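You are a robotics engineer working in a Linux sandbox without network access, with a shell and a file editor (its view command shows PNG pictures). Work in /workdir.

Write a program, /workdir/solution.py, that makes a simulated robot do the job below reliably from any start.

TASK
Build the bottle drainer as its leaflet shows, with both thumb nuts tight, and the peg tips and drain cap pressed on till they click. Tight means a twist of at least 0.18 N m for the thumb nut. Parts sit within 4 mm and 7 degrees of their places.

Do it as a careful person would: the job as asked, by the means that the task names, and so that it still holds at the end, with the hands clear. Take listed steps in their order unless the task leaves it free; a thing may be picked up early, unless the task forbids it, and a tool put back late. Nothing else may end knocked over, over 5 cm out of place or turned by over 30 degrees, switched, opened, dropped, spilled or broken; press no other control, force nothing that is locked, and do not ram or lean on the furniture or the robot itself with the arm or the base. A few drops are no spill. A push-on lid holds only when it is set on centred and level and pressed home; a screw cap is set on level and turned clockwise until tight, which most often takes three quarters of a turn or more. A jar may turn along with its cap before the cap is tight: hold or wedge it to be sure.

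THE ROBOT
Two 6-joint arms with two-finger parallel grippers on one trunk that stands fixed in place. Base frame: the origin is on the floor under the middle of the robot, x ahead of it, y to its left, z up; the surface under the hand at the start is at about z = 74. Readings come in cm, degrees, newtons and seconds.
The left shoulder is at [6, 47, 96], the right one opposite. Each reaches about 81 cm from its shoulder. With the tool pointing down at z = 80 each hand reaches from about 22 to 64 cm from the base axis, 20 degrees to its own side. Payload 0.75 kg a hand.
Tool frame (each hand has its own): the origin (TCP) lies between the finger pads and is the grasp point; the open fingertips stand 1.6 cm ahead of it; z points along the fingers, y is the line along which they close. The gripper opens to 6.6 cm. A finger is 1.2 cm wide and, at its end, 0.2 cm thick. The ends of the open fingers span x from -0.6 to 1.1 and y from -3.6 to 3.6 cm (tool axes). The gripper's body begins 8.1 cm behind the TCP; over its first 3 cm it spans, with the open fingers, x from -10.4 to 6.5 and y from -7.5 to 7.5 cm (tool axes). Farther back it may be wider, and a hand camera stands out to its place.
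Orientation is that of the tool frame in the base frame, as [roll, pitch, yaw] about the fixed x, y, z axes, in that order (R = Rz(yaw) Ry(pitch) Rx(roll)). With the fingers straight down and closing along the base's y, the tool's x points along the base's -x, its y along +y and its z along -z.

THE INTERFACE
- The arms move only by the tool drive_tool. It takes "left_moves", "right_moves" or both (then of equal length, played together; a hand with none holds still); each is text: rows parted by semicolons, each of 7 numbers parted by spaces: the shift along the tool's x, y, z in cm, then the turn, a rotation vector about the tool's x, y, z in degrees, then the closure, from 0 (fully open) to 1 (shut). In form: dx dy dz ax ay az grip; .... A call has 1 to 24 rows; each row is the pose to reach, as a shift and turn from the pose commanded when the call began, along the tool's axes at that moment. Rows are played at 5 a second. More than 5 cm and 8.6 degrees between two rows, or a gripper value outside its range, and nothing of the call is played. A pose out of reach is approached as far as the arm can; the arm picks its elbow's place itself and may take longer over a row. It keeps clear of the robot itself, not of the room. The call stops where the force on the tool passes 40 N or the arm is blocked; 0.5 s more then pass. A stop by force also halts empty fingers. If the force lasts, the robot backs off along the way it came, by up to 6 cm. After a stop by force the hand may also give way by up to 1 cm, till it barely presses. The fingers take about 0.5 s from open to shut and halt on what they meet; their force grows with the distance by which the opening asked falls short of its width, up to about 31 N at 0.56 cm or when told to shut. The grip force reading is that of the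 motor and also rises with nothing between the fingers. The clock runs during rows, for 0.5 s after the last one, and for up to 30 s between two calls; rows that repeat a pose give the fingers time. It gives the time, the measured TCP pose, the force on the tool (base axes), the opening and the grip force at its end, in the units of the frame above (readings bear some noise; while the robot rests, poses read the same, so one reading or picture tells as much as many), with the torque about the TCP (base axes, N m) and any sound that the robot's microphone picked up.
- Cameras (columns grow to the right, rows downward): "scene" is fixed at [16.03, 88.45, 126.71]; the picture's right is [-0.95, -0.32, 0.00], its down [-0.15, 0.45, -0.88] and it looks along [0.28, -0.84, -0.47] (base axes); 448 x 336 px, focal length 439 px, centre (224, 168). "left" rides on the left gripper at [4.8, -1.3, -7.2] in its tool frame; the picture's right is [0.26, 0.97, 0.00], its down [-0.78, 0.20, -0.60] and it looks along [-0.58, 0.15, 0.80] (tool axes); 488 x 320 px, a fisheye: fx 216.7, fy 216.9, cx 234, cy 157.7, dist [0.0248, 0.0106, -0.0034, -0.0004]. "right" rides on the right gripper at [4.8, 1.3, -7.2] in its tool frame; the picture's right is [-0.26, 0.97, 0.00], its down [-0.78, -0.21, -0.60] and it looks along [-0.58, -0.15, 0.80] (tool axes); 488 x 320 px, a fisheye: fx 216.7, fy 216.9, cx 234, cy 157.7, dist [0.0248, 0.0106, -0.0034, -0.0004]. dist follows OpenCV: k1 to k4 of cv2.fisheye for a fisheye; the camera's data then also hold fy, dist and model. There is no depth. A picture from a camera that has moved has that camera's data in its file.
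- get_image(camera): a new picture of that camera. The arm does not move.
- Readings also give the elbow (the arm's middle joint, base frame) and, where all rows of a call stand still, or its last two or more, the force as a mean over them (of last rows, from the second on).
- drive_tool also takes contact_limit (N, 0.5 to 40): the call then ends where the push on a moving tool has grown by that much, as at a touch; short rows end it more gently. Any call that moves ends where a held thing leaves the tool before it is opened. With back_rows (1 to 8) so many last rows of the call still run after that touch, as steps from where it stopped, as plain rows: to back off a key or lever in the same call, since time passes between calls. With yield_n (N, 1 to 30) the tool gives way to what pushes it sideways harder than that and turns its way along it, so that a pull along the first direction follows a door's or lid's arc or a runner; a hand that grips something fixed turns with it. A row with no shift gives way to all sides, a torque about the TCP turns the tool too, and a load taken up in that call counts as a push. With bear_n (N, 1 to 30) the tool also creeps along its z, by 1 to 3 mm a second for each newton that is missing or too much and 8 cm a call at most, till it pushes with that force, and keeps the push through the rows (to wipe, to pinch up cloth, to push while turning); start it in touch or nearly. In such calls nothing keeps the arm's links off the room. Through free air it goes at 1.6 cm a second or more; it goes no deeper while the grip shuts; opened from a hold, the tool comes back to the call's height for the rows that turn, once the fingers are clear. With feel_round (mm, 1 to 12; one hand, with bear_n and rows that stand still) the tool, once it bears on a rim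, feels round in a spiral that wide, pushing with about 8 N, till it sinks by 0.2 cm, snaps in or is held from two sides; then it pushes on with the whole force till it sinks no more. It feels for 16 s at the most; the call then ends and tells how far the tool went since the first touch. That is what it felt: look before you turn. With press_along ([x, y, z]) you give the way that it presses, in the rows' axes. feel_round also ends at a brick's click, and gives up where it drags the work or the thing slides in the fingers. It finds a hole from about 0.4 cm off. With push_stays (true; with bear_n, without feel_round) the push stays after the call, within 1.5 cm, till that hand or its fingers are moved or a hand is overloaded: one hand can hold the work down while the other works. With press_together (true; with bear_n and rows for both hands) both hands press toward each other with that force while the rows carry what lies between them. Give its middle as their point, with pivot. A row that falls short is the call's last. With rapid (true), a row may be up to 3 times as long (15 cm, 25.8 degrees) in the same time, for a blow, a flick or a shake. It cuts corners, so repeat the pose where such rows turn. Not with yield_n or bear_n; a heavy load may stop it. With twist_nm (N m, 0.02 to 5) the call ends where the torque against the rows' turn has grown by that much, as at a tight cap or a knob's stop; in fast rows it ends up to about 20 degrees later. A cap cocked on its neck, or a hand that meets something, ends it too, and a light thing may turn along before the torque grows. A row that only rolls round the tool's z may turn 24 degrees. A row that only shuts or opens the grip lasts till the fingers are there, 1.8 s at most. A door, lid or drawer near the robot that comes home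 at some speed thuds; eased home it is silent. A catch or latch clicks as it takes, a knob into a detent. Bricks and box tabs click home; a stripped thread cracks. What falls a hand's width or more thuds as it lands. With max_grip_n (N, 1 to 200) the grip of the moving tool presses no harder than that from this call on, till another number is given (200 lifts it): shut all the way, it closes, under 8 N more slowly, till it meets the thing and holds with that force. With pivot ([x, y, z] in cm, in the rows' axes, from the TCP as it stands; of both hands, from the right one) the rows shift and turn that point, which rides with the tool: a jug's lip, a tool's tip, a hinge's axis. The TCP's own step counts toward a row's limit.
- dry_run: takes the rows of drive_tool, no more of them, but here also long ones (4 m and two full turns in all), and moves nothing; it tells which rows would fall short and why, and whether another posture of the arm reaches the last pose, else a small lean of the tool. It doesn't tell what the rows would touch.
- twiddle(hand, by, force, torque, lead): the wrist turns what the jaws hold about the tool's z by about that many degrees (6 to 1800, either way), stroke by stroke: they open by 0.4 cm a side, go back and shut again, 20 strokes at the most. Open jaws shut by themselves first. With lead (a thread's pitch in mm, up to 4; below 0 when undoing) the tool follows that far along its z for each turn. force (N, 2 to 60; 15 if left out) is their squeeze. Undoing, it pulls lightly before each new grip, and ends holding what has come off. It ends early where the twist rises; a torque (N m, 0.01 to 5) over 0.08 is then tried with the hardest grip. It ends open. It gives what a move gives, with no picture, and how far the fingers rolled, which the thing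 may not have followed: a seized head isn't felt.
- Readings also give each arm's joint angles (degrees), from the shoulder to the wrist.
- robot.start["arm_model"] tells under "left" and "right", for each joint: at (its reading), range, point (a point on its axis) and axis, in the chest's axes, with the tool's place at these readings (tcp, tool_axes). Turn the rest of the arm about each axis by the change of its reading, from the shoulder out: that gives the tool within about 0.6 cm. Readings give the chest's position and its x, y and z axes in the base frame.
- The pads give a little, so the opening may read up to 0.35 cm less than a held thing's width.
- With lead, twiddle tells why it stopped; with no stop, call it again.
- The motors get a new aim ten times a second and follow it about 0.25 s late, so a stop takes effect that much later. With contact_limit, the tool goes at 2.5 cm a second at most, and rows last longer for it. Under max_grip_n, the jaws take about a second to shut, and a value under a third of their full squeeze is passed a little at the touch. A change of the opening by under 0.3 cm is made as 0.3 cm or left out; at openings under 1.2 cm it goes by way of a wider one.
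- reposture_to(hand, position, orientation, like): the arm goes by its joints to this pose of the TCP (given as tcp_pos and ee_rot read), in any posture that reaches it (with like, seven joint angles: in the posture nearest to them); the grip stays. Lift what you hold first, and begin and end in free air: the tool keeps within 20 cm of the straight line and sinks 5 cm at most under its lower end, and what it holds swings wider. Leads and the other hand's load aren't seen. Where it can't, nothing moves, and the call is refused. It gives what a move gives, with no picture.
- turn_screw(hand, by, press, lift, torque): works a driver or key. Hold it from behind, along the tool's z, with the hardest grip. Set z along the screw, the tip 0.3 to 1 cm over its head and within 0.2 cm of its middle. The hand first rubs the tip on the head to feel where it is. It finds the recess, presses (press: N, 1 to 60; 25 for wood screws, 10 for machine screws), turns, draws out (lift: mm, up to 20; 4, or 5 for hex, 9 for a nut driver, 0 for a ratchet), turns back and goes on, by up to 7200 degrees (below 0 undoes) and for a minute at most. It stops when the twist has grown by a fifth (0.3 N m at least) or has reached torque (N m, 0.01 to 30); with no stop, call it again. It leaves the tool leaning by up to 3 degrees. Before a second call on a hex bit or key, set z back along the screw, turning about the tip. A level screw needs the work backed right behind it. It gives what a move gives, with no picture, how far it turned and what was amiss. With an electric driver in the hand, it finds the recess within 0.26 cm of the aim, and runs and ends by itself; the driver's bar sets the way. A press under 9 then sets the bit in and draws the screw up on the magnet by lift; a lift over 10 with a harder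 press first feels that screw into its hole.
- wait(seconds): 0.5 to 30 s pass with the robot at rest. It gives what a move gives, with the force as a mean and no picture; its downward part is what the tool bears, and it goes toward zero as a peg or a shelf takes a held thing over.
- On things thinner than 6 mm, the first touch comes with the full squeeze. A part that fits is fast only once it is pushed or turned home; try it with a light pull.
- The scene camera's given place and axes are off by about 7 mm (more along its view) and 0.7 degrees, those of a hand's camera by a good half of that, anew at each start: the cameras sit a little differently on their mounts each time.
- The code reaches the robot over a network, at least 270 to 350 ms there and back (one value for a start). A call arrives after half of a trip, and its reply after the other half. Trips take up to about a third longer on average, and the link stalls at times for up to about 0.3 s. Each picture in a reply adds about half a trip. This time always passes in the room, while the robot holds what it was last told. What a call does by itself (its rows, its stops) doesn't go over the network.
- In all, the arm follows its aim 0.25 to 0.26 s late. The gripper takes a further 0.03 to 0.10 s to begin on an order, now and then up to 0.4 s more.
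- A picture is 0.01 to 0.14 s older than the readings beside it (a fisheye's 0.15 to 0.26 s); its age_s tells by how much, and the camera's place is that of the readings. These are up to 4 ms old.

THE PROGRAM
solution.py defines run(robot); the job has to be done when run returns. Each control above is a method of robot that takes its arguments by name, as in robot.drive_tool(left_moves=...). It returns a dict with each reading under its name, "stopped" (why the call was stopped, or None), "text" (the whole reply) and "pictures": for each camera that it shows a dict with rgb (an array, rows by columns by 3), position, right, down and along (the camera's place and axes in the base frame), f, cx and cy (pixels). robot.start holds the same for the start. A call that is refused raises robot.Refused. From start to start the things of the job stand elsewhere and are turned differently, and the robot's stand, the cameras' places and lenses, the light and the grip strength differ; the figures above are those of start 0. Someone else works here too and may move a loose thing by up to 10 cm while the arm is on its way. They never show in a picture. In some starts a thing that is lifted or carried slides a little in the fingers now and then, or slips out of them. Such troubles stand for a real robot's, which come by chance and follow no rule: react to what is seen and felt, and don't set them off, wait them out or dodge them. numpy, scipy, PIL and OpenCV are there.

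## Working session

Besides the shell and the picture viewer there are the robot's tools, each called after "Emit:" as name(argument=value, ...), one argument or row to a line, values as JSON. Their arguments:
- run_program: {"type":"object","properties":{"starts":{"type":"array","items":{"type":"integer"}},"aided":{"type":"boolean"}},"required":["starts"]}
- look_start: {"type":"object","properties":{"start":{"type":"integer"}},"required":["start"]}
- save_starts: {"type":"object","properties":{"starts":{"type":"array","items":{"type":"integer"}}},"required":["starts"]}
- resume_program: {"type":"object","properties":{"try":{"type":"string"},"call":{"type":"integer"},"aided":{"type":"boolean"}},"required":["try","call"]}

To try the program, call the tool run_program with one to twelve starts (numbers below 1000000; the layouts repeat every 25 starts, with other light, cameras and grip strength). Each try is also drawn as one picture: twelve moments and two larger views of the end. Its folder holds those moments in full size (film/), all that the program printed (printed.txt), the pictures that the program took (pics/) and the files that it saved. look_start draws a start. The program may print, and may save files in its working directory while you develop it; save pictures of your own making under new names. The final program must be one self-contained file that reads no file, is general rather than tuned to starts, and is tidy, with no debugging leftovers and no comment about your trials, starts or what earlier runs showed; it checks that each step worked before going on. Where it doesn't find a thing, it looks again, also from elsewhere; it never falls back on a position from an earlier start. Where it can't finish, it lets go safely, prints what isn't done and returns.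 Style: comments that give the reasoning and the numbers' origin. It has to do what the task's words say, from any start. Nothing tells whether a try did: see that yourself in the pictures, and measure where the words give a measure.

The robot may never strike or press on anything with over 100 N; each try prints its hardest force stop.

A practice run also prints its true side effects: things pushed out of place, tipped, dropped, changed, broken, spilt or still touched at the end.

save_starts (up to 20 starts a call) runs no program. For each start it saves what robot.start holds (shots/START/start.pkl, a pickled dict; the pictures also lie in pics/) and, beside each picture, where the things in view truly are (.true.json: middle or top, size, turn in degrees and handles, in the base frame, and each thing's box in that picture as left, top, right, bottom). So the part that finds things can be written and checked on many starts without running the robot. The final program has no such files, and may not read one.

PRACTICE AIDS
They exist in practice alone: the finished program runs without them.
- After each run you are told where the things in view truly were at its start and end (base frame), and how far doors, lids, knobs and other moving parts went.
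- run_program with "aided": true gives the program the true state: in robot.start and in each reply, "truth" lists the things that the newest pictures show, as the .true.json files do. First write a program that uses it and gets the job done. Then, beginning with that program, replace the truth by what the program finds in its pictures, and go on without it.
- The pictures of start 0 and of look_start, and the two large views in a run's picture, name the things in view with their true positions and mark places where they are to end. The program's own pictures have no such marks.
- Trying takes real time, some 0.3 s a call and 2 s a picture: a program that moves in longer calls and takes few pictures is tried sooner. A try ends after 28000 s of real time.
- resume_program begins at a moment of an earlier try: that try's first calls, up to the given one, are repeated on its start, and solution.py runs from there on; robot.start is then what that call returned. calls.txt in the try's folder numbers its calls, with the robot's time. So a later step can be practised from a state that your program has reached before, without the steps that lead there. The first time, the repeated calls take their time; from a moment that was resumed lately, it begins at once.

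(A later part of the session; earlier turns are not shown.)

```bash
cd /workdir && cat src/i_plan.py src/j_hands.py
```

```text
# ---------------------------------------------------------------- grasps
# A grasp is the tool's pose in the part's frame. The shoulders stand so far apart that the hands reach most
# of the table only leaning, so each kind has grasps with many leans; a negative one has the camera on top.
LEANS = np.arange(-60, 81, 5.0)


def pinch(at, floor, lean, depth):
    """Fingers that close along the y axis of a frame on its z axis, and reach down to the height floor.

    Their tips, 1.8 cm wide, reach so far past the axis that it runs through their lowest corner, but at most depth.
    """
    c, s = np.cos(np.radians(lean)), abs(np.sin(np.radians(lean)))
    beyond = np.minimum(np.maximum(0.9 * c / (s + 1e-9), 0.9), depth)
    return at @ shift(0, 0, floor + beyond * c + 0.9 * s) @ attitude(lean, 0, 0) @ shift(0, 0, beyond - 1.7)


class Handling:
    """How a kind is held and fitted.

    spots: (frame, floor, width, extra cost) of its pinches; places: its poses on the base; entry: how far above
    its place it first meets its seat; depth: as for pinch, small for a low part, which only the fingers' ends touch;
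    spare: more spots, which are only worth weighing once such a part has fallen.
    """

    def __init__(self, spots, places=(), entry=0.0, depth=1.7, spare=()):
        self.spots, self.places, self.entry, self.depth, self.spare = spots, list(places), entry, depth, list(spare)
        self.allow(spots)

    def allow(self, spots):
        self.grasps = np.concatenate([pinch(at, floor, LEANS, self.depth) for at, floor, _, _ in spots])
        self.widths = np.repeat([width for _, _, width, _ in spots], len(LEANS))
        self.costs = np.concatenate([cost + (LEANS / 55) ** 2 + 0.25 * (LEANS < 0) for *_, cost in spots])


def on_side(width, *heights):
    """Spots on a part that lies on its side, with the fingertips 0.2 cm over the table."""
    return [(shift(0, 0, height) @ turn('y', side), 0.2 - width / 2, width, 1.5) for height in heights for side in (-90, 90)]


def upset(kind, width):
    """Spots on a small part that lies on its side or stands on its head."""
    return on_side(width, 0.75 * kind.height) + [(shift(0, 0, kind.height) @ turn('y', 180), 0.25, width, 1.5)]


HERE, ACROSS = np.eye(4), turn('z', 90)
HANDLING = {
    BASE: Handling([(shift(*xy, 0) @ turn('z', yaw), 1.3, 2.15, 0) for xy in PEG_SOCKETS[0][::2]
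                    for yaw in range(0, 360, 20)]),
    CAP: Handling([(HERE, 0.4, 2.4, 0), (HERE, 0.8, 2.4, 0.4)], [shift(*SPOUT[0][0], 1.4)], 1.25, 0.85, upset(CAP, 2.4)),
    POST: Handling([(HERE, floor, 1.2, 0) for floor in (12.5, 10, 7.5)]
                   + [(turn('z', yaw), 15.2, 0.6, 2) for yaw in range(0, 90, 15)],
                   [shift(*xy, FLOOR) for xy in POST_SOCKETS[0]], 3.4, spare=on_side(1.2, 7, 10.5, 13.5)),
    BAR: Handling([(shift(x, 0, 0), 0.2, 1.6, (x / 6) ** 2) for x in range(-6, 7, 2)],
                  [shift(0, POST_SOCKETS[0][0][1], FLOOR + 15)], 2.0),
    NUT: Handling([(HERE, 0.35, 2.8, 0)], [shift(*xy, FLOOR + 16) for xy in POST_SOCKETS[0]], 1.05, 0.65, upset(NUT, 2.8)),
    BOX: Handling([(ACROSS @ shift(x, 0, 0), 4.6, 5.2, abs(x) / 6) for x in (-2.2, 0, 2.2)],
                  [shift(*SEAT[0][0], FLOOR)], 1.3),
    DIVIDER: Handling([(ACROSS @ shift(x, 0, 0), floor, 0.4, abs(x) / 6) for x in (-1.8, 0, 1.8) for floor in (6.4, 3.5)],
                      [shift(*SEAT[0][0], FLOOR + 0.35)], 6.85),
    HOOP: Handling([(shift(0, 0, 8.5) @ turn('x', swing), -0.6, 1.2, (swing / 45) ** 2) for swing in range(-45, 46, 15)]
                   + [(shift(x, 0, 0), 6.7, 0.6, 2) for x in (-3.5, 3.5)],
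                   [shift(x, -2.495, FLOOR) @ ACROSS for x, _ in HOOP_SOCKETS[0][::2]], 1.7),
    PEG: Handling([(HERE, 10, 1.2, 0.3), (HERE, 8.6, 1.2, 0), (HERE, 5.5, 1.2, 0.1)],
                  [shift(*xy, FLOOR) for xy in PEG_SOCKETS[0]], 2.5, spare=on_side(1.2, 4, 7, 10)),
    TIP: Handling([(HERE, 0.4, 1.9, 0)], [shift(*xy, FLOOR + 11.8) for xy in PEG_SOCKETS[0]], 1.1, 1.0, upset(TIP, 1.9)),
}
ORDER = CAP, POST, BAR, NUT, BOX, DIVIDER, HOOP, PEG, TIP  # the leaflet's steps
SMALL = CAP, NUT, TIP
AWKWARD = 3.2  # the cost of a hold that leans far and has hardly any room
WIDE, AJAR = 1.8, 0.9  # how much wider than a part the fingers open to take it, and to let it go
Leg = namedtuple('Leg', 'arm number grasp width start end')  # one arm carries a part from a pose to another


class Planner(Rig):
    """Chooses arms, grasps and meeting places by their cost: little lean, room to spare, joints off their limits."""

    @staticmethod
    def grasps(arm, kind):
        """A kind's grasps, with the one that the hand has as it was last measured."""
        grasps = HANDLING[kind].grasps.copy()
        if arm.held and arm.held.kind is kind:
            grasps[arm.leg.number] = inv(arm.grasp)
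        return grasps

    def holds(self, arm, kind, T, solid, taking, rise=3.0, step=15):
        """Costs of all grasps (columns) on a part at T, for each turn that leaves it looking the same (rows)."""
        handling = HANDLING[kind]
        poses = T @ turn('z', np.arange(0, 360, kind.period or step))
        tools = poses[:, None] @ self.grasps(arm, kind)
        risen = shift(rise * EZ) @ erect(T) @ tools
        q = arm.solve(np.array([tools, risen] + [tools @ shift(-2 * EZ)] * (taking and step > 3)))
        slack = arm.slack(q).min(0)
        cost, good = np.full(slack.shape, np.inf), slack > (0.5 if taking else 2)
        for width in set(handling.widths[good.any(0)]):
            these = good & (handling.widths == width)
            gap = self.clearance(arm, q[:, these].reshape(-1, 6), solid, width + (WIDE if taking else AJAR))
            gap = gap.reshape(len(q), -1)
            cost[these] = np.where(gap.min(0) > (0.15 if step > 3 else -0.2),
                                   (0.6 / (np.maximum(gap, -0.2) + 0.3)).mean(0) + 4 / (slack[these] + 3), np.inf)
        if taking and not kind.period and step > 3 and good.any() and cost.min() == np.inf:  # there may be a narrow gap
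            return self.holds(arm, kind, T, solid, taking, rise, 3)
        return cost + handling.costs + self.whim * self.dice.random(len(handling.costs)), poses

    def best_holds(self, arm, kind, T, solid, taking, rise=3.0):
        """For each grasp its least cost over the part's turns, and the part's pose that goes with it."""
        cost, poses = self.holds(arm, kind, T, solid, taking, rise)
        return cost.min(0), poses[cost.argmin(0)]

    def takes(self, arm, thing, solid):
        """The best holds on a thing where it lies; once it is in a hand, there is only the hold it has."""
        if thing.pose is not None:
            return self.best_holds(arm, thing.kind, thing.pose, solid, True)
        cost = np.full(len(HANDLING[thing.kind].costs), np.inf)
        if arm.held is thing:
            cost[arm.leg.number] = 0
        return cost, [None] * len(cost)

    def free_spots(self, thing, near, count, keep_out=()):
        """Poses on the mat, nearest to a point first, with room for a small part and the fingers round it."""
        x, y = grid(np.arange(-18.5, 17), np.arange(-35, 36))
        spots = apply(self.scene.mat, np.c_[x, y, 0 * x])
        solid = Solid(self.scene.pieces([thing]) + list(keep_out))
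        room = 2.2 + thing.kind.solid.halves[0, :2].max()
        spots = spots[(solid.distance(spots + 0.3 * EZ, 9.0) > room) & (solid.distance(spots + 7 * EZ, 9.0) > room + 2)]
        chosen = []
        for spot in spots[np.argsort(norm(spots[:, :2] - near[:2]))]:
            if len(chosen) < count and all(norm(spot - other[:3, 3]) > 4 for other in chosen):
                chosen.append(shift(spot))
        return chosen

    def route(self, thing, goal, rise):
        """The cheapest way to bring a thing to a goal: (cost, legs).

        Two legs meet on the table if the part is small, else in the air.
        """
        kind, solid = thing.kind, self.obstacles(but=[thing])
        handling = HANDLING[kind]
        takes = {arm: self.takes(arm, thing, solid) for arm in self.arms}
        puts = {arm: self.best_holds(arm, kind, goal, solid, False, rise) for arm in self.arms}

        def leg(arm, take, put):
            k = np.argmin(take[0] + put[0])
            return take[0][k] + put[0][k], [Leg(arm, k, handling.grasps[k], handling.widths[k], take[1][k], put[1][k])]

        best = min((leg(arm, takes[arm], puts[arm]) for arm in self.arms), key=lambda route: route[0])
        if best[0] > 3.5 and kind in SMALL:
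            for k, spot in enumerate(self.free_spots(thing, np.array([34, goal[1, 3] / 3]), 25)):
                if k > 5 and best[0] < np.inf:
                    break
                first = min((leg(arm, takes[arm], self.best_holds(arm, kind, spot, solid, False))
                             for arm in self.arms), key=lambda route: route[0])
                second = min((leg(arm, self.best_holds(arm, kind, spot, solid, True), puts[arm])
                              for arm in self.arms), key=lambda route: route[0])
                best = min(best, (0.8 + 0.2 * first[0] + second[0], first[1] + second[1]), key=lambda route: route[0])
        elif best[0] > 4 and kind is not BASE:
            for giver in self.arms:
                best = min(best, self.hand_over_route(kind, giver, takes[giver], puts[self.other(giver)], solid),
                           key=lambda route: route[0])
        return best if best[0] < np.inf else (np.inf, [])

    def hand_over_route(self, kind, giver, take, put, solid):
        """The best two grasps that leave room for each other, and a pose in the air where both arms reach them."""
        handling, taker = HANDLING[kind], self.other(giver)
        turns, width = turn('z', np.arange(0, 360, kind.period or 90)), handling.widths[0]
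        first, second, way = grid(np.flatnonzero(take[0] < np.inf), np.flatnonzero(put[0] < np.inf), np.arange(len(turns)))
        best = np.inf, []
        if not len(first):
            return best
        given, taken = self.grasps(giver, kind)[first], turns[way] @ handling.grasps[second]
        balls = hand(taker.sign, width + WIDE)[1]
        radii = balls[:, 3] + ramp(-balls[:, 2], 0, 8) * 1.5
        gap = np.concatenate([hand(giver.sign, width)[0].distance(apply(some, balls[:, :3]), 4.0, radii).min(1)
                              for some in np.array_split(inv(given) @ taken, len(first) // 1000 + 1)])
        cost = np.where(gap > 0.7, 2.5 + 0.4 * take[0][first] + 1.5 * put[0][second] + 0.5 / (abs(gap) + 0.1), np.inf)
        x, y, height, yaw = grid((34, 40), (-8, 0, 8), (6, 12, 18), np.arange(0, 360, 15))
        meetings = flat(x, y, yaw, height)
        for k in [k for k in np.argsort(cost)[:25] if cost[k] < np.inf]:
            if cost[k] + 0.3 > best[0]:
                break
            q = [arm.solve(np.array([tool, tool @ shift(-5 * EZ)]))
                 for arm, tool in ((giver, meetings @ given[k]), (taker, meetings @ taken[k]))]
            slack = np.minimum(giver.slack(q[0]), taker.slack(q[1])).min(0)
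            good = np.flatnonzero(slack > 3)
            if len(good):
                room = np.minimum(self.clearance(giver, q[0][0, good], solid, width + WIDE, kind, inv(given[k])),
                                  self.clearance(taker, q[1][0, good], solid, width + WIDE))
                total = np.where(room > 3, cost[k] + 4 / slack[good] + height[good] / 60, np.inf)
                if total.min() < best[0]:
                    T, i, j = meetings[good[total.argmin()]], first[k], second[k]
                    best = total.min(), [
                        Leg(giver, i, given[k], handling.widths[i], take[1][i], T),
                        Leg(taker, j, handling.grasps[j], handling.widths[j], T @ turns[way[k]], put[1][j])]
        return best

    def cost_later(self, thing, T, base):
        """The cost of taking a thing from T once all that comes before it is built on the base at that pose."""
        built = [piece for kind in ORDER[:ORDER.index(thing.kind)] for place in HANDLING[kind].places
                 for piece in kind.solid.at(base @ place)]
        solid = Solid(self.obstacles(but=[thing] + self.scene.built()).pieces + BASE.solid.at(base) + built)
        return min(self.holds(arm, thing.kind, T, solid, True)[0].min() for arm in self.arms)

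    def parking(self, thing, base, keep_out):
        """A route to a free spot from which the thing can be taken easily when its turn comes."""
        routes = []
        for spot in self.free_spots(thing, np.array([34, thing.pose[1, 3]]), 12, keep_out):
            if len(routes) < 3 and (later := self.cost_later(thing, spot, base)) < AWKWARD:
                cost, legs = self.route(thing, spot, 2)
                routes += [(cost + 2 * later, legs)] * bool(legs)
        return min(routes, key=lambda route: route[0], default=(np.inf, []))[1]

    def base_goal(self):
        """Where to slide the base so that the hands reach it better, what lies in that way, and the way's space."""
        scene, best = self.scene, (np.inf,)
        start = scene.base.pose
        others = [thing for thing in scene.things if thing not in scene.built() and thing.holder is None]
        for pull, side in zip(*grid(np.arange(0, 25), np.arange(-4, 5))):
            goal = shift(-pull, side, 0) @ start
            if abs(side) > pull / 3 or goal[0, 3] - RIM[2][1] < scene.mat[0, 3] - MAT.solid.halves[0, 0] + 2:
                continue
            space = Solid(block(*RIM[2], 0, 3, shift(-pull * f, side * f, 0) @ start) for f in (0.3, 0.65, 1))
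            still = Solid([block(*RIM[2], 0, 3, start)])
            met = []
            for thing in others:
                balls = apply(thing.pose, thing.kind.balls[:, :3]), 4.0, thing.kind.balls[:, 3]
                if space.distance(*balls).min() < min(1.6, still.distance(*balls).min() - 0.1):
                    met.append(thing)
            if all(thing.kind in (*SMALL, BOX) for thing in met):
                cost = max(norm(goal[:2, 3] - arm.shoulder[:2]) for arm in self.arms)
                best = min(best, (max(cost - 55, 0) ** 2 / 15 + len(met) + 0.05 * pull + 1.5 * (pull > 0), goal, met, space.pieces),
                           key=lambda choice: choice[0])
        return best[1:]
# ---------------------------------------------------------------- handling parts

class Hands(Planner):
    """Takes, carries and lets go of parts."""
    last_place = None  # where a hand last went for something

    def stand_off(self, arm, tool, solid, width):
        """The best pose near a grip to come from or go to, with the open fingers sliding in their own plane."""
        angle, length = grid(np.arange(-60, 61, 15), (4, 5, 7, 10))
        ways = -length[:, None] * (tool @ turn('y', angle))[:, :3, 2]
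        q = arm.solve(shift(np.linspace(ways / 8, ways, 8)) @ tool)
        gap = self.clearance(arm, q.reshape(-1, 6), solid, width).reshape(8, -1)
        merit = (10 * np.minimum(gap.min(0), 0.3) + np.minimum(gap[-1], 1.5) + np.minimum(arm.slack(q).min(0), 0)
                 - 0.1 * abs(length - 5) - abs(angle) / 100 + 0.5 * ways[:, 2] / length)
        return shift(ways[merit.argmax()]) @ tool

    def fit_held(self, arm, pictures, slip):
        """Fit the part in a hand. It may have slid down between the fingers, or swung about the line between them.

        Both are rare, and a wrong guess can gain 0.1 of the outline by chance, so such guesses bear a handicap.
        """
        kind, cover = arm.held.kind, Solid(self.scene.pieces())
        pivot = arm.tool() @ turn('y', heading(arm.tool()[2, 2::-2]))  # its z points up
        # The tilt of a short part hardly shows; one that is held by a stud or wire may spin.
        sizes = 0.3, 0.2, 0.3, 0.8, 2.5 if kind in SMALL else 4, 6 if arm.leg.width == 0.6 else 1.2
        guesses = [(shift(-drop * EZ), 0.04 * (drop > 0)) for drop in np.arange(0, min(kind.height / 4, 1.3), 0.6)]
        guesses += [(pivot @ turn('y', swing) @ inv(pivot), 0.2) for swing in (-14, 14)]
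        fits = [fit_thing(kind, guess @ arm.part(), pictures, sizes, pivot, cover, slip) for guess, _ in guesses]
        say('held', np.array([fit[1] for fit in fits])) if max(fit[1] for fit in fits[1:]) > fits[0][1] + 0.04 else 0  # DEV
        return fits[np.argmax([fit[1] - handicap for fit, (_, handicap) in zip(fits, guesses)])] + (pivot,)

    def take(self, thing, leg, giver=None):
        """Look at a part from close by, then grip it where it is seen."""
        arm, kind, width = leg.arm, thing.kind, leg.width + WIDE
        self.last_place = leg.start[:3, 3]
        tool = leg.start @ leg.grasp
        off = self.stand_off(arm, tool, self.obstacles(giver and arm), width)
        q, way_back = arm.solve(np.array([off, tool])), (off - tool)[:3, 3]
        if not giver:
            self.make_room(arm, q, width)
        arm.jaws(width, rows=0)
        self.travel(arm, q[0], rest=2)
        offered, picture = giver and giver.part(), self.snap(arm)
        if giver:
            seen, share = self.fit_held(giver, [picture], 1.0)[:2]
            T, giver.grasp = seen @ inv(offered) @ leg.start, inv(giver.tool()) @ seen
        elif kind is BASE:
            T, share = self.scene.base.pose, picture.share
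        else:
            T, share, _ = fit_thing(kind, leg.start, [picture], thing.play(), None, Solid(self.scene.pieces([thing])))
        trace('take', kind, [picture], T, 'share', share, 'off', six(inv(leg.start) @ T))  # DEV
        tool = T @ leg.grasp
        if share < sure(kind):
            raise Failed('the %s is not where it was' % kind.name)
        if self.clearance(arm, arm.solve(tool[None]), self.obstacles(arm, [thing]), width) < -0.45:
            raise Failed('there is no room to grip the %s' % kind.name)
        arm.slide(shift(0.5 * way_back) @ tool, 0.7)
        arm.creep(tool, 0.5)
        arm.grip(kind, leg.width)
        arm.leg = leg
        arm.grasp = shift((inv(arm.tool()) @ tool)[:3, 3] * (1, 0, 1)) @ inv(leg.grasp)  # the fingers centre it
        say('gripped', arm.width, six(inv(arm.tool()) @ tool)[:3])  # DEV

    def lift(self, thing, leg):
        """Draw a part straight up: at least 3 cm, which frees it from its rack, and up to 6.5 cm where the arm can.

        In a rack it is first stood upright, since a leaning part can wedge in its hole and take the rack along.
        """
        arm, tool = leg.arm, leg.arm.tool(leg.arm.goal)
        arm.held, thing.origin, thing.pose = thing, thing.pose, None
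        if thing.holder:
            tool = erect(arm.part()) @ tool
            arm.slide(shift(0.1 * EZ) @ tool, 0.35)
        q = arm.solve(shift(np.arange(0.5, 6.6, 0.5)[:, None] * EZ) @ tool)
        gap = self.clearance(arm, q, self.obstacles(arm), leg.width)
        good = (arm.slack(q) > 0) & (gap > min(gap[5], 2) - 0.1) | (np.arange(len(q)) < 6)
        arm.follow(q[:good.cumprod().sum()])

    def let_go(self, arm, thing):
        """Open the fingers a little and draw the hand off the thing."""
        width = arm.width + 0.1 + AJAR
        solid = Solid(self.obstacles(arm, [thing]).pieces + thing.kind.solid.at(arm.part()))
        arm.jaws(width)
        arm.held = None
        arm.slide(self.stand_off(arm, arm.tool(arm.goal), solid, width), 0.8, rest=1)

    def hand_over(self, thing, first, second):
        giver = first.arm
        q = giver.solve(first.end @ inv(giver.grasp))
        self.make_room(giver, [q], first.width, thing.kind, giver.grasp)
        self.travel(giver, q, rest=2)
        self.take(thing, second._replace(start=giver.part() @ inv(first.end) @ second.start), giver)
        second.arm.held = thing
        self.let_go(giver, thing)

    def set_down(self, thing, leg):
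        arm, tool = leg.arm, leg.end @ inv(leg.arm.grasp)
        self.make_room(arm, [arm.solve(tool)], leg.width + AJAR)
        self.travel(arm, arm.solve(shift(1.5 * EZ) @ tool))
        arm.slide(shift(-0.05 * EZ) @ tool, 0.4, rest=1)
        self.let_go(arm, thing)
        thing.pose, thing.holder = leg.end, None

    def fetch(self, thing, legs):
        """Follow a route until the part is in the hand of its last leg."""
        if not legs:
            raise Failed('no hand can take the %s there' % thing.kind.name)
        if thing.pose is not None:
            self.take(thing, legs[0])
            self.lift(thing, legs[0])
        if len(legs) == 2 and legs[0].end[2, 3] > TABLE + 1:
            self.hand_over(thing, *legs)
        elif len(legs) == 2:
            self.set_down(thing, legs[0])
            self.fetch(thing, legs[1:])
        return legs[-1]

    def put_away(self, arm):
        """Set the part in a hand down: where it lay, or on a free spot of the mat."""
        thing = arm.held
        spots = self.free_spots(thing, np.array([36, 15 * arm.sign]), 10)
        if thing.holder is None and self.scene.is_free(thing.kind, thing.origin):
            spots.insert(0, thing.origin)
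        legs = next((legs for spot in spots if (legs := self.route(thing, spot, 2)[1])), [])
        self.set_down(thing, self.fetch(thing, legs))
        self.last_place = thing.pose[:3, 3]

    def stand_up(self, thing):
        """Take a fallen part from as near its top as can be, and set it down as nearly upright as the arm can."""
        kind, handling, solid = thing.kind, HANDLING[thing.kind], self.obstacles(but=[thing])
        aslant = np.maximum(between(handling.grasps[:, :3, 2], -EZ) - 45, 0) / 15
        takes = {arm: self.takes(arm, thing, solid) for arm in self.arms}
        arm = min(takes, key=lambda each: (takes[each][0] + aslant).min())
        k = (takes[arm][0] + aslant).argmin()
        if takes[arm][0][k] == np.inf:
            raise Failed('no hand can take the fallen %s' % kind.name)
        turned = attitude(*grid(np.arange(0, 71, 5), np.arange(0, 360, 20), np.arange(0, 360, 30))) @ inv(handling.grasps[k])
        turned[:, :3, 3] = 0
        turned[:, 2, 3] = -kind.lowest(turned)
        ends = (np.array(self.free_spots(thing, np.array([34, 18 * arm.sign]), 5))[:, None] @ turned).reshape(-1, 4, 4)
        q = arm.solve(ends @ handling.grasps[k])
        q, ends = (each[arm.slack(q) > 6] for each in (q, ends))
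        room = self.clearance(arm, q, solid, handling.widths[k] + AJAR)
        end = ends[np.argmax(ends[:, 2, 2] + 5 * np.minimum(room, 0.1))]
        leg = Leg(arm, k, handling.grasps[k], handling.widths[k], takes[arm][1][k], end)
        self.set_down(thing, self.fetch(thing, [leg]))
        self.scene.things.remove(thing)  # it may have tipped either way
        self.last_place = end[:3, 3]

    def slide_base(self):
        """Draw the base nearer by one of its sockets, after moving small parts out of its way."""
        goal, in_the_way, space = self.base_goal()
        base = self.scene.base
        if displacement(goal, base.pose) < 1:
            return
        for thing in in_the_way:
            self.set_down(thing, self.fetch(thing, self.parking(thing, goal, space)))
        legs = self.route(base, goal, 3)[1]
        if not legs:
            return
        leg, = legs
        self.take(base, leg)
        self.make_room(leg.arm, leg.arm.line(goal @ leg.grasp, 2), leg.width)
        leg.arm.slide(goal @ leg.grasp, 0.4)
        self.base_touched()
        moved = leg.arm.tool() @ leg.arm.grasp
        self.stands[-1] = np.r_[moved[:2, 3], heading(moved[:3, 0])]
        self.scene.move_base(flat(*self.stands[-1]))
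        leg.arm.follow([leg.arm.q])
        self.let_go(leg.arm, base)
        for roll in (60, -60):
            self.look_down(leg.arm, *moved[:2, 3], roll)
            self.snap(leg.arm, searching=True)
        say('slid', goal[:2, 3], moved[:2, 3], heading(moved[:3, 0]), self.stands[-2:])  # DEV

    def bring_forward(self):
        """Move the small parts that the finished rail would cut off, or make much harder to take."""
        base = self.scene.base.pose
        for thing in self.scene.of(NUT) + self.scene.of(BOX) + self.scene.of(TIP):
            now = min(AWKWARD, *(self.takes(arm, thing, self.obstacles(but=[thing]))[0].min() for arm in self.arms))
            if self.cost_later(thing, thing.pose, base) > now + 1.2 and (legs := self.parking(thing, base, ())):
                self.set_down(thing, self.fetch(thing, legs))
```

```bash
cd /workdir && cat src/k_fit.py src/l_job.py
```

```text
# ---------------------------------------------------------------- fitting parts

RESTS_ON = {BAR: POST, NUT: POST, DIVIDER: BOX, TIP: PEG}
CLICKING = CAP, TIP
TWIST = 0.25  # N m: the 0.18 that the task asks for, and a margin for the arm's rough sense of torque
KNOB = HANDLING[NUT].widths[0]
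THREAD = 6 * 360 + 20  # a nut is down after six turns of 1 mm, and 20 degrees more give the twist asked for
NOTCH = 4  # degrees between the poses of a stroke; on a seated nut each of them adds about 0.04 N m


def feet(kind):
    """The points with which a part enters its seat."""
    return np.outer({BAR: (-12, 12), HOOP: (-3.75, 3.75)}.get(kind, 0), EX)


def leeway(kind):
    """How far over its place a part counts as set in: the task's 4 mm, and for a nut its thread besides."""
    return 1.0 if kind is NUT else 0.4


class Fitter(Hands):
    """Puts the part in a hand in its place on the base."""

    def tool_at(self, arm, place, height):
        """The tool pose that holds the part at a height over its place."""
        return shift(height * EZ) @ self.scene.base.pose @ place @ inv(arm.grasp)

    @staticmethod
    def height(arm, place):
        return arm.part()[2, 3] - TABLE - place[2, 3]

    def bearers(self, kind, place):
        return [thing for foot in feet(kind) for thing in self.scene.fitted(RESTS_ON.get(kind), place @ shift(foot))]

    def anchor(self, picture, arm, place):
        """Whether a picture shows where a seat is: by the base, or by the parts that bear the seat.

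        These have play in their own sockets, so the camera's pose is changed till they appear just in their places.
        """
        kind, goal, sighted = arm.held.kind, self.scene.base.pose @ place, picture.share > 0.42
        if not (bearers := self.bearers(kind, place)):
            return sighted
        seat = Kind('seat', RESTS_ON[kind].colour, 360,
                    [piece for thing in bearers for piece in thing.kind.solid.at(inv(goal) @ thing.pose)])
        cover, size = Solid(self.scene.pieces(bearers) + kind.solid.at(arm.part())), 0.12 if sighted else 0.3
        T, share, _ = fit_thing(seat, goal, [picture], (size, size, size / 2, 0.4, 0.4, 0.4), None, cover, 0.3)
        picture.note = '%.2f:%.2f' % (share, norm((T - goal)[:3, 3]))  # DEV
        if share > sure(seat):
            picture.camera = goal @ inv(T) @ picture.camera
        return sighted or share > sure(seat)

    def gauge_distance(self, arm, pictures):
        """Its own camera hardly tells how far off a small part in a hand is, so the other hand's pictures have the first say."""
        kind, foot = arm.held.kind, arm.part()[:3, 3]
        along_view = inv(righted((arm.tool() @ arm.eye())[:3, 3] - foot, foot)) @ shift(foot)
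        T, share, _ = fit_thing(kind, arm.part(), pictures, (0.15, 0.15, 0.5, 0, 0, 0), along_view, Solid(self.scene.pieces()), 0.3)
        if share > sure(kind):
            arm.grasp = inv(arm.tool()) @ T

    def sight_in(self, arm, place):
        """Measure with both hands' cameras how the part in the hand stands to its seat, and take that as its grasp."""
        kind, pictures = arm.held.kind, [self.snap(arm)]
        if not self.anchor(pictures[0], arm, place):  # then it tells only how the part lies in the fingers
            T, share = self.fit_held(arm, [pictures.pop()], 1.0)[:2]
            arm.grasp = inv(arm.tool()) @ T if share > sure(kind) else arm.grasp
        busy = arm.pieces(arm.solve(self.tool_at(arm, place, 0)))
        points = np.concatenate([apply(shift(-depth * EZ) @ arm.part(), feet(kind)) for depth in (0.4, 0.8)])
        for _ in range(3):
            pictures.append(self.observe(self.other(arm), points, pictures, busy, but=[arm.held]))
            self.settle(pictures)
            anchored = [picture for picture in pictures if self.anchor(picture, arm, place)]
            for picture in anchored:  # allow for how far the part has crept since
                then = picture.q if picture.arm is arm else picture.other_q
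                picture.camera = arm.tool() @ inv(arm.tool(then)) @ picture.camera
            if kind in SMALL:
                self.gauge_distance(arm, [picture for picture in anchored if picture.arm is not arm])
            T, share, doubt, pivot = self.fit_held(arm, anchored, 0.3)
            lever = (apply(pivot @ NUDGES @ inv(pivot) @ T, feet(kind)) - apply(T, feet(kind)))[..., :2] / 1e-3
            unsure = np.sqrt(np.einsum('ifk,ij,jfk->f', lever, doubt, lever).max())
            trace('sight', kind, pictures, T, *[p.note for p in pictures if hasattr(p, 'note')], len(anchored), 'share', share, 'unsure %.3f' % unsure, 'off', six(inv(pivot) @ T @ inv(arm.part()) @ pivot))  # DEV
            if len(anchored) > 1 and share > sure(kind) and unsure < 0.05 * len(anchored):
                break
        if not anchored:
            raise Failed('the seat of the %s was not seen' % kind.name)
        arm.grasp = inv(arm.tool()) @ T

    def enter(self, arm, place):
        """Lower the part till it has entered its seat, and look anew whenever it lands beside it; gives the seat."""
        kind = arm.held.kind
        entry = HANDLING[kind].entry
        for scatter in (0, 0, 0.15, 0.2):  # the same views would repeat an error of theirs, so later aims scatter
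            arm.slide(self.tool_at(arm, place, entry + 1), 0.4, rest=2)
            self.sight_in(arm, place)
            seat = shift(apply(turn('z', self.dice.uniform(0, 360)), scatter * EX)) @ place
            q = arm.solve(self.tool_at(arm, seat, np.array([[0], [entry + 0.5]])))
            if arm.slack(q).min() < -4 or self.clearance(arm, q, self.obstacles(), arm.width).min() < -0.4:
                raise Failed('the %s has shifted too far in the fingers' % kind.name)
            # The arm is so soft that going 1.3 cm against a rim takes only about 6 N.
            offs = []  # DEV
            for height in (entry + 0.55, entry + 0.25, max(entry - 1.3, 0)):
                arm.creep(self.tool_at(arm, seat, height), 0.18, arm.grasp[:3, 3])
                offs.append((arm.part() - self.scene.base.pose @ seat)[:3, 3] - entry * EZ)  # DEV
            off = (arm.part() - self.scene.base.pose @ seat)[:3, 3]
            say('in', off, 'entry', entry, *offs[:2])  # DEV
            self.base_touched()
            if off[2] < entry - 0.3 * min(entry, 2) and norm(off[:2]) < 0.8 and (kind in SMALL or self.sinks(arm, seat)):
                return seat
        raise Failed('the %s did not enter its seat' % kind.name)

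    def sinks(self, arm, seat):
        """Push a part down lightly, and tell whether it is so far in its seat that it would stay there by itself.

        A slide in the fingers is hard to tell from a picture, so only a part at the very bottom is credited with one.
        """
        kind = arm.held.kind
        arm.creep(self.tool_at(arm, seat, 0), 0.25, arm.grasp[:3, 3])
        self.press(arm, seat, 7)
        slid = max((arm.tool() @ inv(arm.leg.grasp) - arm.part())[2, 3], 0)
        if kind is BAR:  # with one end on a stud it stays 0.5 cm high, and beside the posts it goes on down
            return -1.1 < self.height(arm, seat) < 0.35
        if self.height(arm, seat) > max(0.6 * HANDLING[kind].entry - slid, 0.45):
            return False
        if kind not in (POST, PEG):
            return True
        # A long part can also swing in the fingers and go down beside its socket, 1.7 cm or more from the middle.
        pictures = [self.snap(each) for each in self.arms]
        T, share = self.fit_held(arm, pictures, 1.0)[:2]
        trace('sunk', kind, pictures, T, share, (T - self.scene.base.pose @ seat)[:3, 3])  # DEV
        return share < sure(kind) or norm((T - self.scene.base.pose @ seat)[:2, 3]) < 1.35

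    def press(self, arm, seat, force):
        """Push the part straight down with a force; with none, take the strain off.

        Friction alone can read as 30 N in an outstretched arm, so here a stop on force is no sign of trouble.
        """
        here = arm.solve(self.tool_at(arm, seat, self.height(arm, seat) + (-0.1 if force else 0.05)))
        arm.send(arm.lead([here + arm.strain(arm.part()[:3, 3], -force * EZ)] * 3))
        say('press', force, six(inv(self.scene.base.pose @ seat) @ arm.part())[:3]) if force else 0  # DEV

    def click_on(self, arm, seat):
        """Press a push fit ever harder, a little past the 24 N that the stiffest takes, till it is heard to click."""
        for force in range(8, 29, 4):
            if not arm.clicks and arm.width > arm.leg.width / 2:
                self.press(arm, seat, force)
        if arm.clicks and self.height(arm, seat) > 0.5:  # a stop on force has made the hand back off
            arm.slide(self.tool_at(arm, seat, 0), 0.25, rest=1)
        self.press(arm, seat, 0)
        if not arm.clicks:
            raise Failed('the %s did not click' % arm.held.kind.name)

    def push_home(self, arm, seat):
        """If the hand cants a part short of the bottom of its seat, opening the fingers sets it straight."""
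        if self.height(arm, seat) > 0.15:
            self.press(arm, seat, 0)
            arm.jaws(arm.leg.width + AJAR)
            arm.jaws(0)
            if arm.width > arm.leg.width - 0.4:
                self.press(arm, seat, 14)
        self.press(arm, seat, 0)

    def is_seated(self, thing, pictures):
        self.settle(pictures)
        T, share, _ = fit_thing(thing.kind, thing.pose, pictures, SEATED_SIZES, None, Solid(self.scene.pieces([thing])), 0.3)
        trace('done', thing.kind, pictures[-2:], T, 'share', share, six(inv(thing.pose) @ T)[:3], 'true', true_off(thing, self.scene.base.pose))  # DEV
        return share > sure(thing.kind) and (T - thing.pose)[2, 3] < leeway(thing.kind)

    def confirm(self, thing):
        """See that a part sits in its place, in doubt from more sides; if it does not, it counts as loose again."""
        pictures = [self.snap(arm) for arm in self.arms]
        if not self.is_seated(thing, pictures):
            points = apply(thing.pose, np.outer((0.5, 1), thing.kind.height * EZ))
            for arm in self.arms:
                pictures.append(self.observe(arm, points, pictures, but=[thing]))
            if not self.is_seated(thing, pictures):
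                thing.place = None
                raise Failed('the %s does not sit in its place' % thing.kind.name)

    def insert(self, thing, arm, place):
        kind, scene = thing.kind, self.scene
        self.last_place = apply(scene.base.pose, place[:3, 3])
        q = arm.solve(self.tool_at(arm, place, np.r_[0, HANDLING[kind].entry + np.arange(2, 4.6, 0.5)][:, None]))
        good = (arm.slack(q) > 1) & (self.clearance(arm, q, self.obstacles(), arm.width) > 0.3) | (np.arange(len(q)) < 2)
        above = q[good.cumprod().sum() - 1]
        self.make_room(arm, [q[0], above], arm.width + AJAR, kind, arm.grasp)
        self.travel(arm, above)
        arm.clicks = 0
        try:
            seat = self.enter(arm, place)
            if kind in CLICKING:
                self.click_on(arm, seat)
            elif kind is not NUT:
                self.push_home(arm, seat)
        except Failed:
            arm.slide(arm.tool(above), 0.4)
            raise
        finally:
            self.base_touched()
        scene.mount(thing, place)
        self.let_go(arm, thing)
        if kind not in CLICKING and kind is not NUT:  # a nut is looked at before every stroke
            self.confirm(thing)

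    def stroke(self, nut):
        """The arm, and the tool poses in the nut's frame, for the longest clockwise stroke with little lean."""
        solid, best = self.obstacles(but=[nut]), (-np.inf,)
        for arm, (lean, grasp) in product(self.arms, zip(LEANS, HANDLING[NUT].grasps)):
            tools = turn('z', -np.arange(0, 720, NOTCH)) @ grasp
            q = arm.solve(nut.pose @ tools)
            good = ((arm.slack(q) > 4) & (abs(np.gradient(q, axis=0)).max(1) < 3 * NOTCH)
                    & (arm.slack(arm.solve(shift(2 * EZ) @ nut.pose @ tools)) > 0))
            if good.any():
                good[good] = self.clearance(arm, q[good], solid, KNOB + AJAR) > 0.1
            runs = ndimage.label(good)[0]
            longest = tools[good & (runs == np.bincount(runs, good).argmax())][:300 // NOTCH]
            if len(longest) > 4:
                best = max(best, (NOTCH * len(longest) - abs(lean), arm, longest), key=lambda choice: choice[0])
        if len(best) == 1:
            raise Failed('no hand can turn the thumb nut')
        return best[1:]

    @staticmethod
    def twist_along(arm, q, idle, needed, stride):
        """Make a stroke, or as much of it as leads to two readings in a row of the needed twist; gives the notches made.

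        The joints' friction reads as up to 0.25 N m, but it is much the same in every stroke. So the idle readings
        tell what to take off: those of a first stroke with open fingers, and all in which the nut ran freely.
        """
        k, twists = 0, [0]
        while k < len(q) - 1 and min(twists[-2:]) < needed:
            stride = int(np.clip((needed + 0.04 - twists[-1]) / 0.04, 1, min(2 * stride, 6, len(q) - 1 - k)))
            arm.glide(q[k + 1:k + stride + 1])
            k += stride
            reading = arm.work(q[k - 1], q[k]) / np.radians(NOTCH)
            twists.append(reading - np.median([value for at, value in idle if abs(at - k) < 6]) if arm.closure == 1 else 0)
            if twists[-1] < 0.06:
                idle.append((k, reading))
        say('twists', np.array(twists[1:]), arm.width)  # DEV
        return k, min(twists[-2:]) >= needed

    def tighten(self, nut):
        """Turn a nut down stroke by stroke, looking at it before each.

        A leaning hand also pushes the nut sideways, which can read like a twist. So the twist counts only once the
        whole thread has been run down, or when it has stopped five strokes in a row near their start.
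        """
        arm, tools = self.stroke(nut)
        self.last_place = planned_at = nut.pose[:3, 3]
        self.travel(self.other(arm), self.home(self.other(arm)))
        arm.jaws(KNOB + WIDE, rows=0)
        over = self.stand_off(arm, shift(0.5 * EZ) @ nut.pose @ tools[0], self.obstacles(), KNOB + WIDE)
        self.travel(arm, arm.solve(over), rest=2)
        idle, stalls, off = [], 0, np.zeros(2)
        while nut.turned < THREAD + 900:
            self.base_touched()
            picture = self.snap(arm)
            guess = shift(*off, max(THREAD - nut.turned, 0) / 3600) @ nut.pose
            T, share, _ = fit_thing(NUT, guess, [picture], (0.3, 0.3, 0.1, 0, 0, 0), slip=0.5)
            trace('nut', NUT, [picture], T, share, (T - nut.pose)[:3, 3], nut.turned, nut.pose[:2, 3])  # DEV
            if share < sure(NUT) and not nut.turned:
                self.confirm(nut)
            if share < sure(NUT) or norm(T[:2, 3] - planned_at[:2]) > 1.5:
                raise Failed('the thumb nut is not where it was')
            off = (T - nut.pose)[:2, 3]
            down = shift(*off, 0) @ nut.pose  # the hand aims at the seated nut, and so leans on it lightly
            if idle:
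                arm.creep((T + down) / 2 @ tools[0], 0.3)
                arm.grip(NUT, KNOB)
            else:  # with nothing to bear it, the hand sags, so the idle stroke is made well over the bar
                down = shift(EZ) @ T
                arm.slide(down @ tools[0], 0.7, rest=1)
            needed = TWIST if nut.turned < THREAD + 150 else 0.2  # weak fingers may slip short of the margin
            k, stalled = self.twist_along(arm, arm.solve(down @ tools), idle, needed, 1 if stalls else 3)
            nut.turned += NOTCH * k * (arm.closure == 1)
            stalls = stalled * (1 + stalls * (NOTCH * k < 45))
            if stalls >= (1 if nut.turned >= THREAD else 5):
                say('TIGHT', nut.turned, stalls)  # DEV
                arm.grasp = inv(tools[k])
                self.base_touched()
                return self.let_go(arm, nut)
            arm.jaws(KNOB + (AJAR if nut.turned else WIDE))
            arm.glide(arm.solve(shift(0.4 * EZ) @ down @ tools[k::-1]), rest=2)
        raise Failed('the thumb nut did not get tight')
# ---------------------------------------------------------------- the job

class Job(Fitter):
    """The leaflet's steps in their order, each tried again from a new look if it fails."""
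    ATTEMPTS = 6

    def __init__(self, robot):
        super().__init__(robot)
        self.chosen_stand = None  # the base's pose when it was last found fit to work on
        self.undone = []

    def look_round(self, near=None):
        """Pictures from several sides, by the hands that are free, of a point or else of the whole mat."""
        pictures = []
        for arm in [arm for arm in self.arms if not arm.held]:
            middle, views = (near, ((-7, 0, 0), (3, 7, 70), (3, -7, -70))) if near is not None else (self.scene.mat[:3, 3], (
                (-12, 8, 90), (-12, 32, 60), (12, 30, 60), (12, 8, 10), (-14, 12, 0), (-6, 32, -20), (6, 18, -90)))
            arm.jaws(OPENING, rows=0)
            pictures += [self.snap(arm, searching=True) for x, y, roll in views
                         if self.look_down(arm, middle[0] + x, middle[1] + arm.sign * y, arm.sign * roll)]
            self.travel(arm, self.home(arm))
        self.settle(pictures)
        return pictures

    def look_again(self, near):
        """Look round a point, then over the whole mat, then for parts that lie any way up, till all are accounted for."""
        scene, pictures = self.scene, []
        known = list(scene.things)
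        self.base_touched()
        for point in (near, None):
            pictures += self.look_round(point)
            keep((pictures, scene, near), 'look%d.pkl' % SPY.n)  # DEV
            scene.review(pictures, near)
            scene.survey(pictures)
            say('looked again', near, [kind.name for kind in ORDER if scene.lacks(kind)])  # DEV
            if not any(map(scene.lacks, ORDER)):
                break
        for kind in ORDER:
            while scene.lacks(kind) and (T := find_fallen(scene, kind, pictures, near)) is not None:
                scene.things.append(Thing(kind, T))
                pictures += self.look_round(scene.things[-1].middle())
        for thing in scene.things:
            if thing not in known and (thing.fallen() or thing.kind in CLICKING):
                thing.pose = fit_fallen(thing.kind, thing.pose, pictures, Solid(scene.pieces([thing])))[0]
                say('refit', thing.kind.name, thing.middle(), between(thing.pose[:3, 2], EZ))  # DEV

    def withdraw(self, arm):
        """Bring an arm home after any trouble, with its part if it still has it."""
        arm.play(np.zeros((2, 6)))
        if (thing := arm.held) and (arm.width < 0.15 or arm.closure < 1):  # it has slipped out, or was let go
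            self.last_place, arm.held = arm.part()[:3, 3], None
            if thing.pose is None and not self.other(arm).held:
                thing.pose = thing.origin
                self.scene.things.remove(thing)
                self.scene.missing.append(thing)
        if span(arm.goal, self.home(arm)) > 3:
            if not arm.held and arm.closure == 1:
                arm.jaws(arm.width + AJAR)
            try:
                self.travel(arm, self.home(arm))
            except Failed:
                arm.slide(self.stand_off(arm, arm.tool(), self.obstacles(arm), arm.width), 0.8)
                self.travel(arm, self.home(arm))

    def recover(self, let_go):
        """Bring both hands up and clear, and find out how things lie where the trouble was."""
        for arm in self.arms:
            self.withdraw(arm)
        for arm in self.arms:
            if arm.held and let_go:
                self.put_away(arm)
        if self.last_place is not None:
            self.look_again(self.last_place)

    def insist(self, step, *arguments):
        """Try a step till it works, and tell whether it did. A part that has failed twice is set down and taken anew."""
        for attempt in range(self.ATTEMPTS):
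            self.whim = min(0.5 * attempt, 1.5)
            try:
                if attempt:
                    self.recover(attempt > 1 and any(arm.held and arm.held.holder is None for arm in self.arms))
                step(*arguments)
                return True
            except (Failed, self.robot.Refused) as trouble:
                print('Trying again:' if attempt + 1 < self.ATTEMPTS else 'Giving up:', trouble)
                troubled(self, step, trouble)  # DEV
        return False

    def set_up(self):
        """Have the base where the hands reach it well, and the small parts where the rail will not cut them off."""
        self.slide_base()
        self.chosen_stand = self.scene.base.pose

    def choose(self, kind, place):
        """The part for a place and its route: the one in a hand or already in this seat, or else the easiest to bring."""
        handling, goal = HANDLING[kind], self.scene.base.pose @ place
        held = [arm.held for arm in self.arms if arm.held]
        loose = [thing for thing in self.scene.of(kind) if thing.place is None]
        things = held or self.scene.loose_at(kind, place)
        if held and held[0].kind is not kind:
            raise Failed('a hand still holds the %s' % held[0].kind.name)
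        if not loose:
            raise Failed('no %s was found' % kind.name)
        if not things and any(thing.fallen() for thing in loose):
            handling.allow(handling.spots + handling.spare)
        things = things or [thing for thing in loose if not (thing.fallen() and kind in (*SMALL, BOX))]
        if not things:
            self.stand_up(loose[0])
            raise Failed('the %s had to be stood up first' % kind.name)
        routes = {thing: self.route(thing, goal, handling.entry + 2) for thing in things}
        thing = min(routes, key=lambda each: routes[each][0] - 20 * each.fallen())  # a fallen one may lie in the way
        say('=====', kind.name, legs_text(routes[thing][1]), routes[thing][0])  # DEV
        return thing, routes[thing][1]

    def fit(self, kind, places):
        """Fit a part in the first of some places, and strike that off."""
        scene = self.scene
        if held := self.arms[0].held or self.arms[1].held:  # it may have shifted so that it only suits another place
            places.sort(key=lambda place: not self.route(held, scene.base.pose @ place, HANDLING[kind].entry + 2)[1])
        elif displacement(self.chosen_stand, scene.base.pose) > 3:
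            self.set_up()
        place, goal = places[0], scene.base.pose @ places[0]
        for thing in scene.loose_at(kind, place):
            if (thing.pose - goal)[2, 3] < leeway(kind) and kind not in CLICKING:
                scene.mount(thing, place)
        if not scene.fitted(kind, place):
            thing, legs = self.choose(kind, place)
            leg = self.fetch(thing, legs)
            self.insert(thing, leg.arm, place @ inv(goal) @ leg.end)
        if kind is NUT:
            self.tighten(*scene.fitted(kind, place))
        del places[0]

    def inspect(self):
        """Look at the finished work from both sides, and bring the hands clear."""
        middle, pictures = self.scene.base.pose[:2, 3], []
        for arm in self.arms:
            arm.jaws(OPENING, rows=0)
            pictures += [self.snap(arm, searching=True) for x, y, roll in ((-8, 8, 0), (4, 14, 70), (4, -2, -70))
                         if self.look_down(arm, *(middle + (x, arm.sign * y)), arm.sign * roll, 20, height=104)]
            self.travel(arm, self.home(arm))
        self.undone += ['a %s was not seen in its place at the end' % thing.kind.name
                        for thing in self.scene.built()[1:] if not self.is_seated(thing, pictures)]

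    def fit_all(self, kind):
        """One step of the leaflet. A place that defies all attempts gets one more round after the others."""
        scene = self.scene
        places = [place for place in HANDLING[kind].places
                  if kind not in RESTS_ON or len(self.bearers(kind, place)) == len(feet(kind))]
        unborne = len(HANDLING[kind].places) - len(places)
        # The far places first, so that the arm need not reach over the parts that it has fitted.
        side = np.mean([thing.origin[1, 3] for thing in scene.of(kind)] or [0])
        places.sort(key=lambda place: -norm(apply(scene.base.pose, place[:3, 3]) - self.arms[int(side < 0)].shoulder))
        for _ in range(len(places) + 1):
            if places and not self.insist(self.fit, kind, places):
                places.append(places.pop(0))
                if not self.insist(self.recover, True):
                    raise Failed('the hands could not be freed, so all from the %s on is left undone' % kind.name)
        self.undone += ['a %s is not %s' % (kind.name, 'tight' if kind is NUT else 'fitted')] * (unborne + len(places))

    def build(self):
        scene = self.scene
        self.chosen_stand = scene.base.pose
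        if any(map(scene.lacks, ORDER)):
            self.insist(self.look_again, scene.base.pose[:3, 3])
        self.insist(self.set_up)
        for kind in ORDER:
            if kind is POST:
                self.insist(self.bring_forward)
            self.fit_all(kind)
        self.insist(self.inspect)


def run(robot):
    job = Job(robot)
    try:
        if not job.insist(job.survey):
            raise Failed('the kit was not found, so nothing is built')
        job.build()
    except Failed as trouble:
        job.undone.append(str(trouble))
    print('Not done: ' + '; '.join(job.undone) if job.undone else 'The bottle drainer is built.')
```

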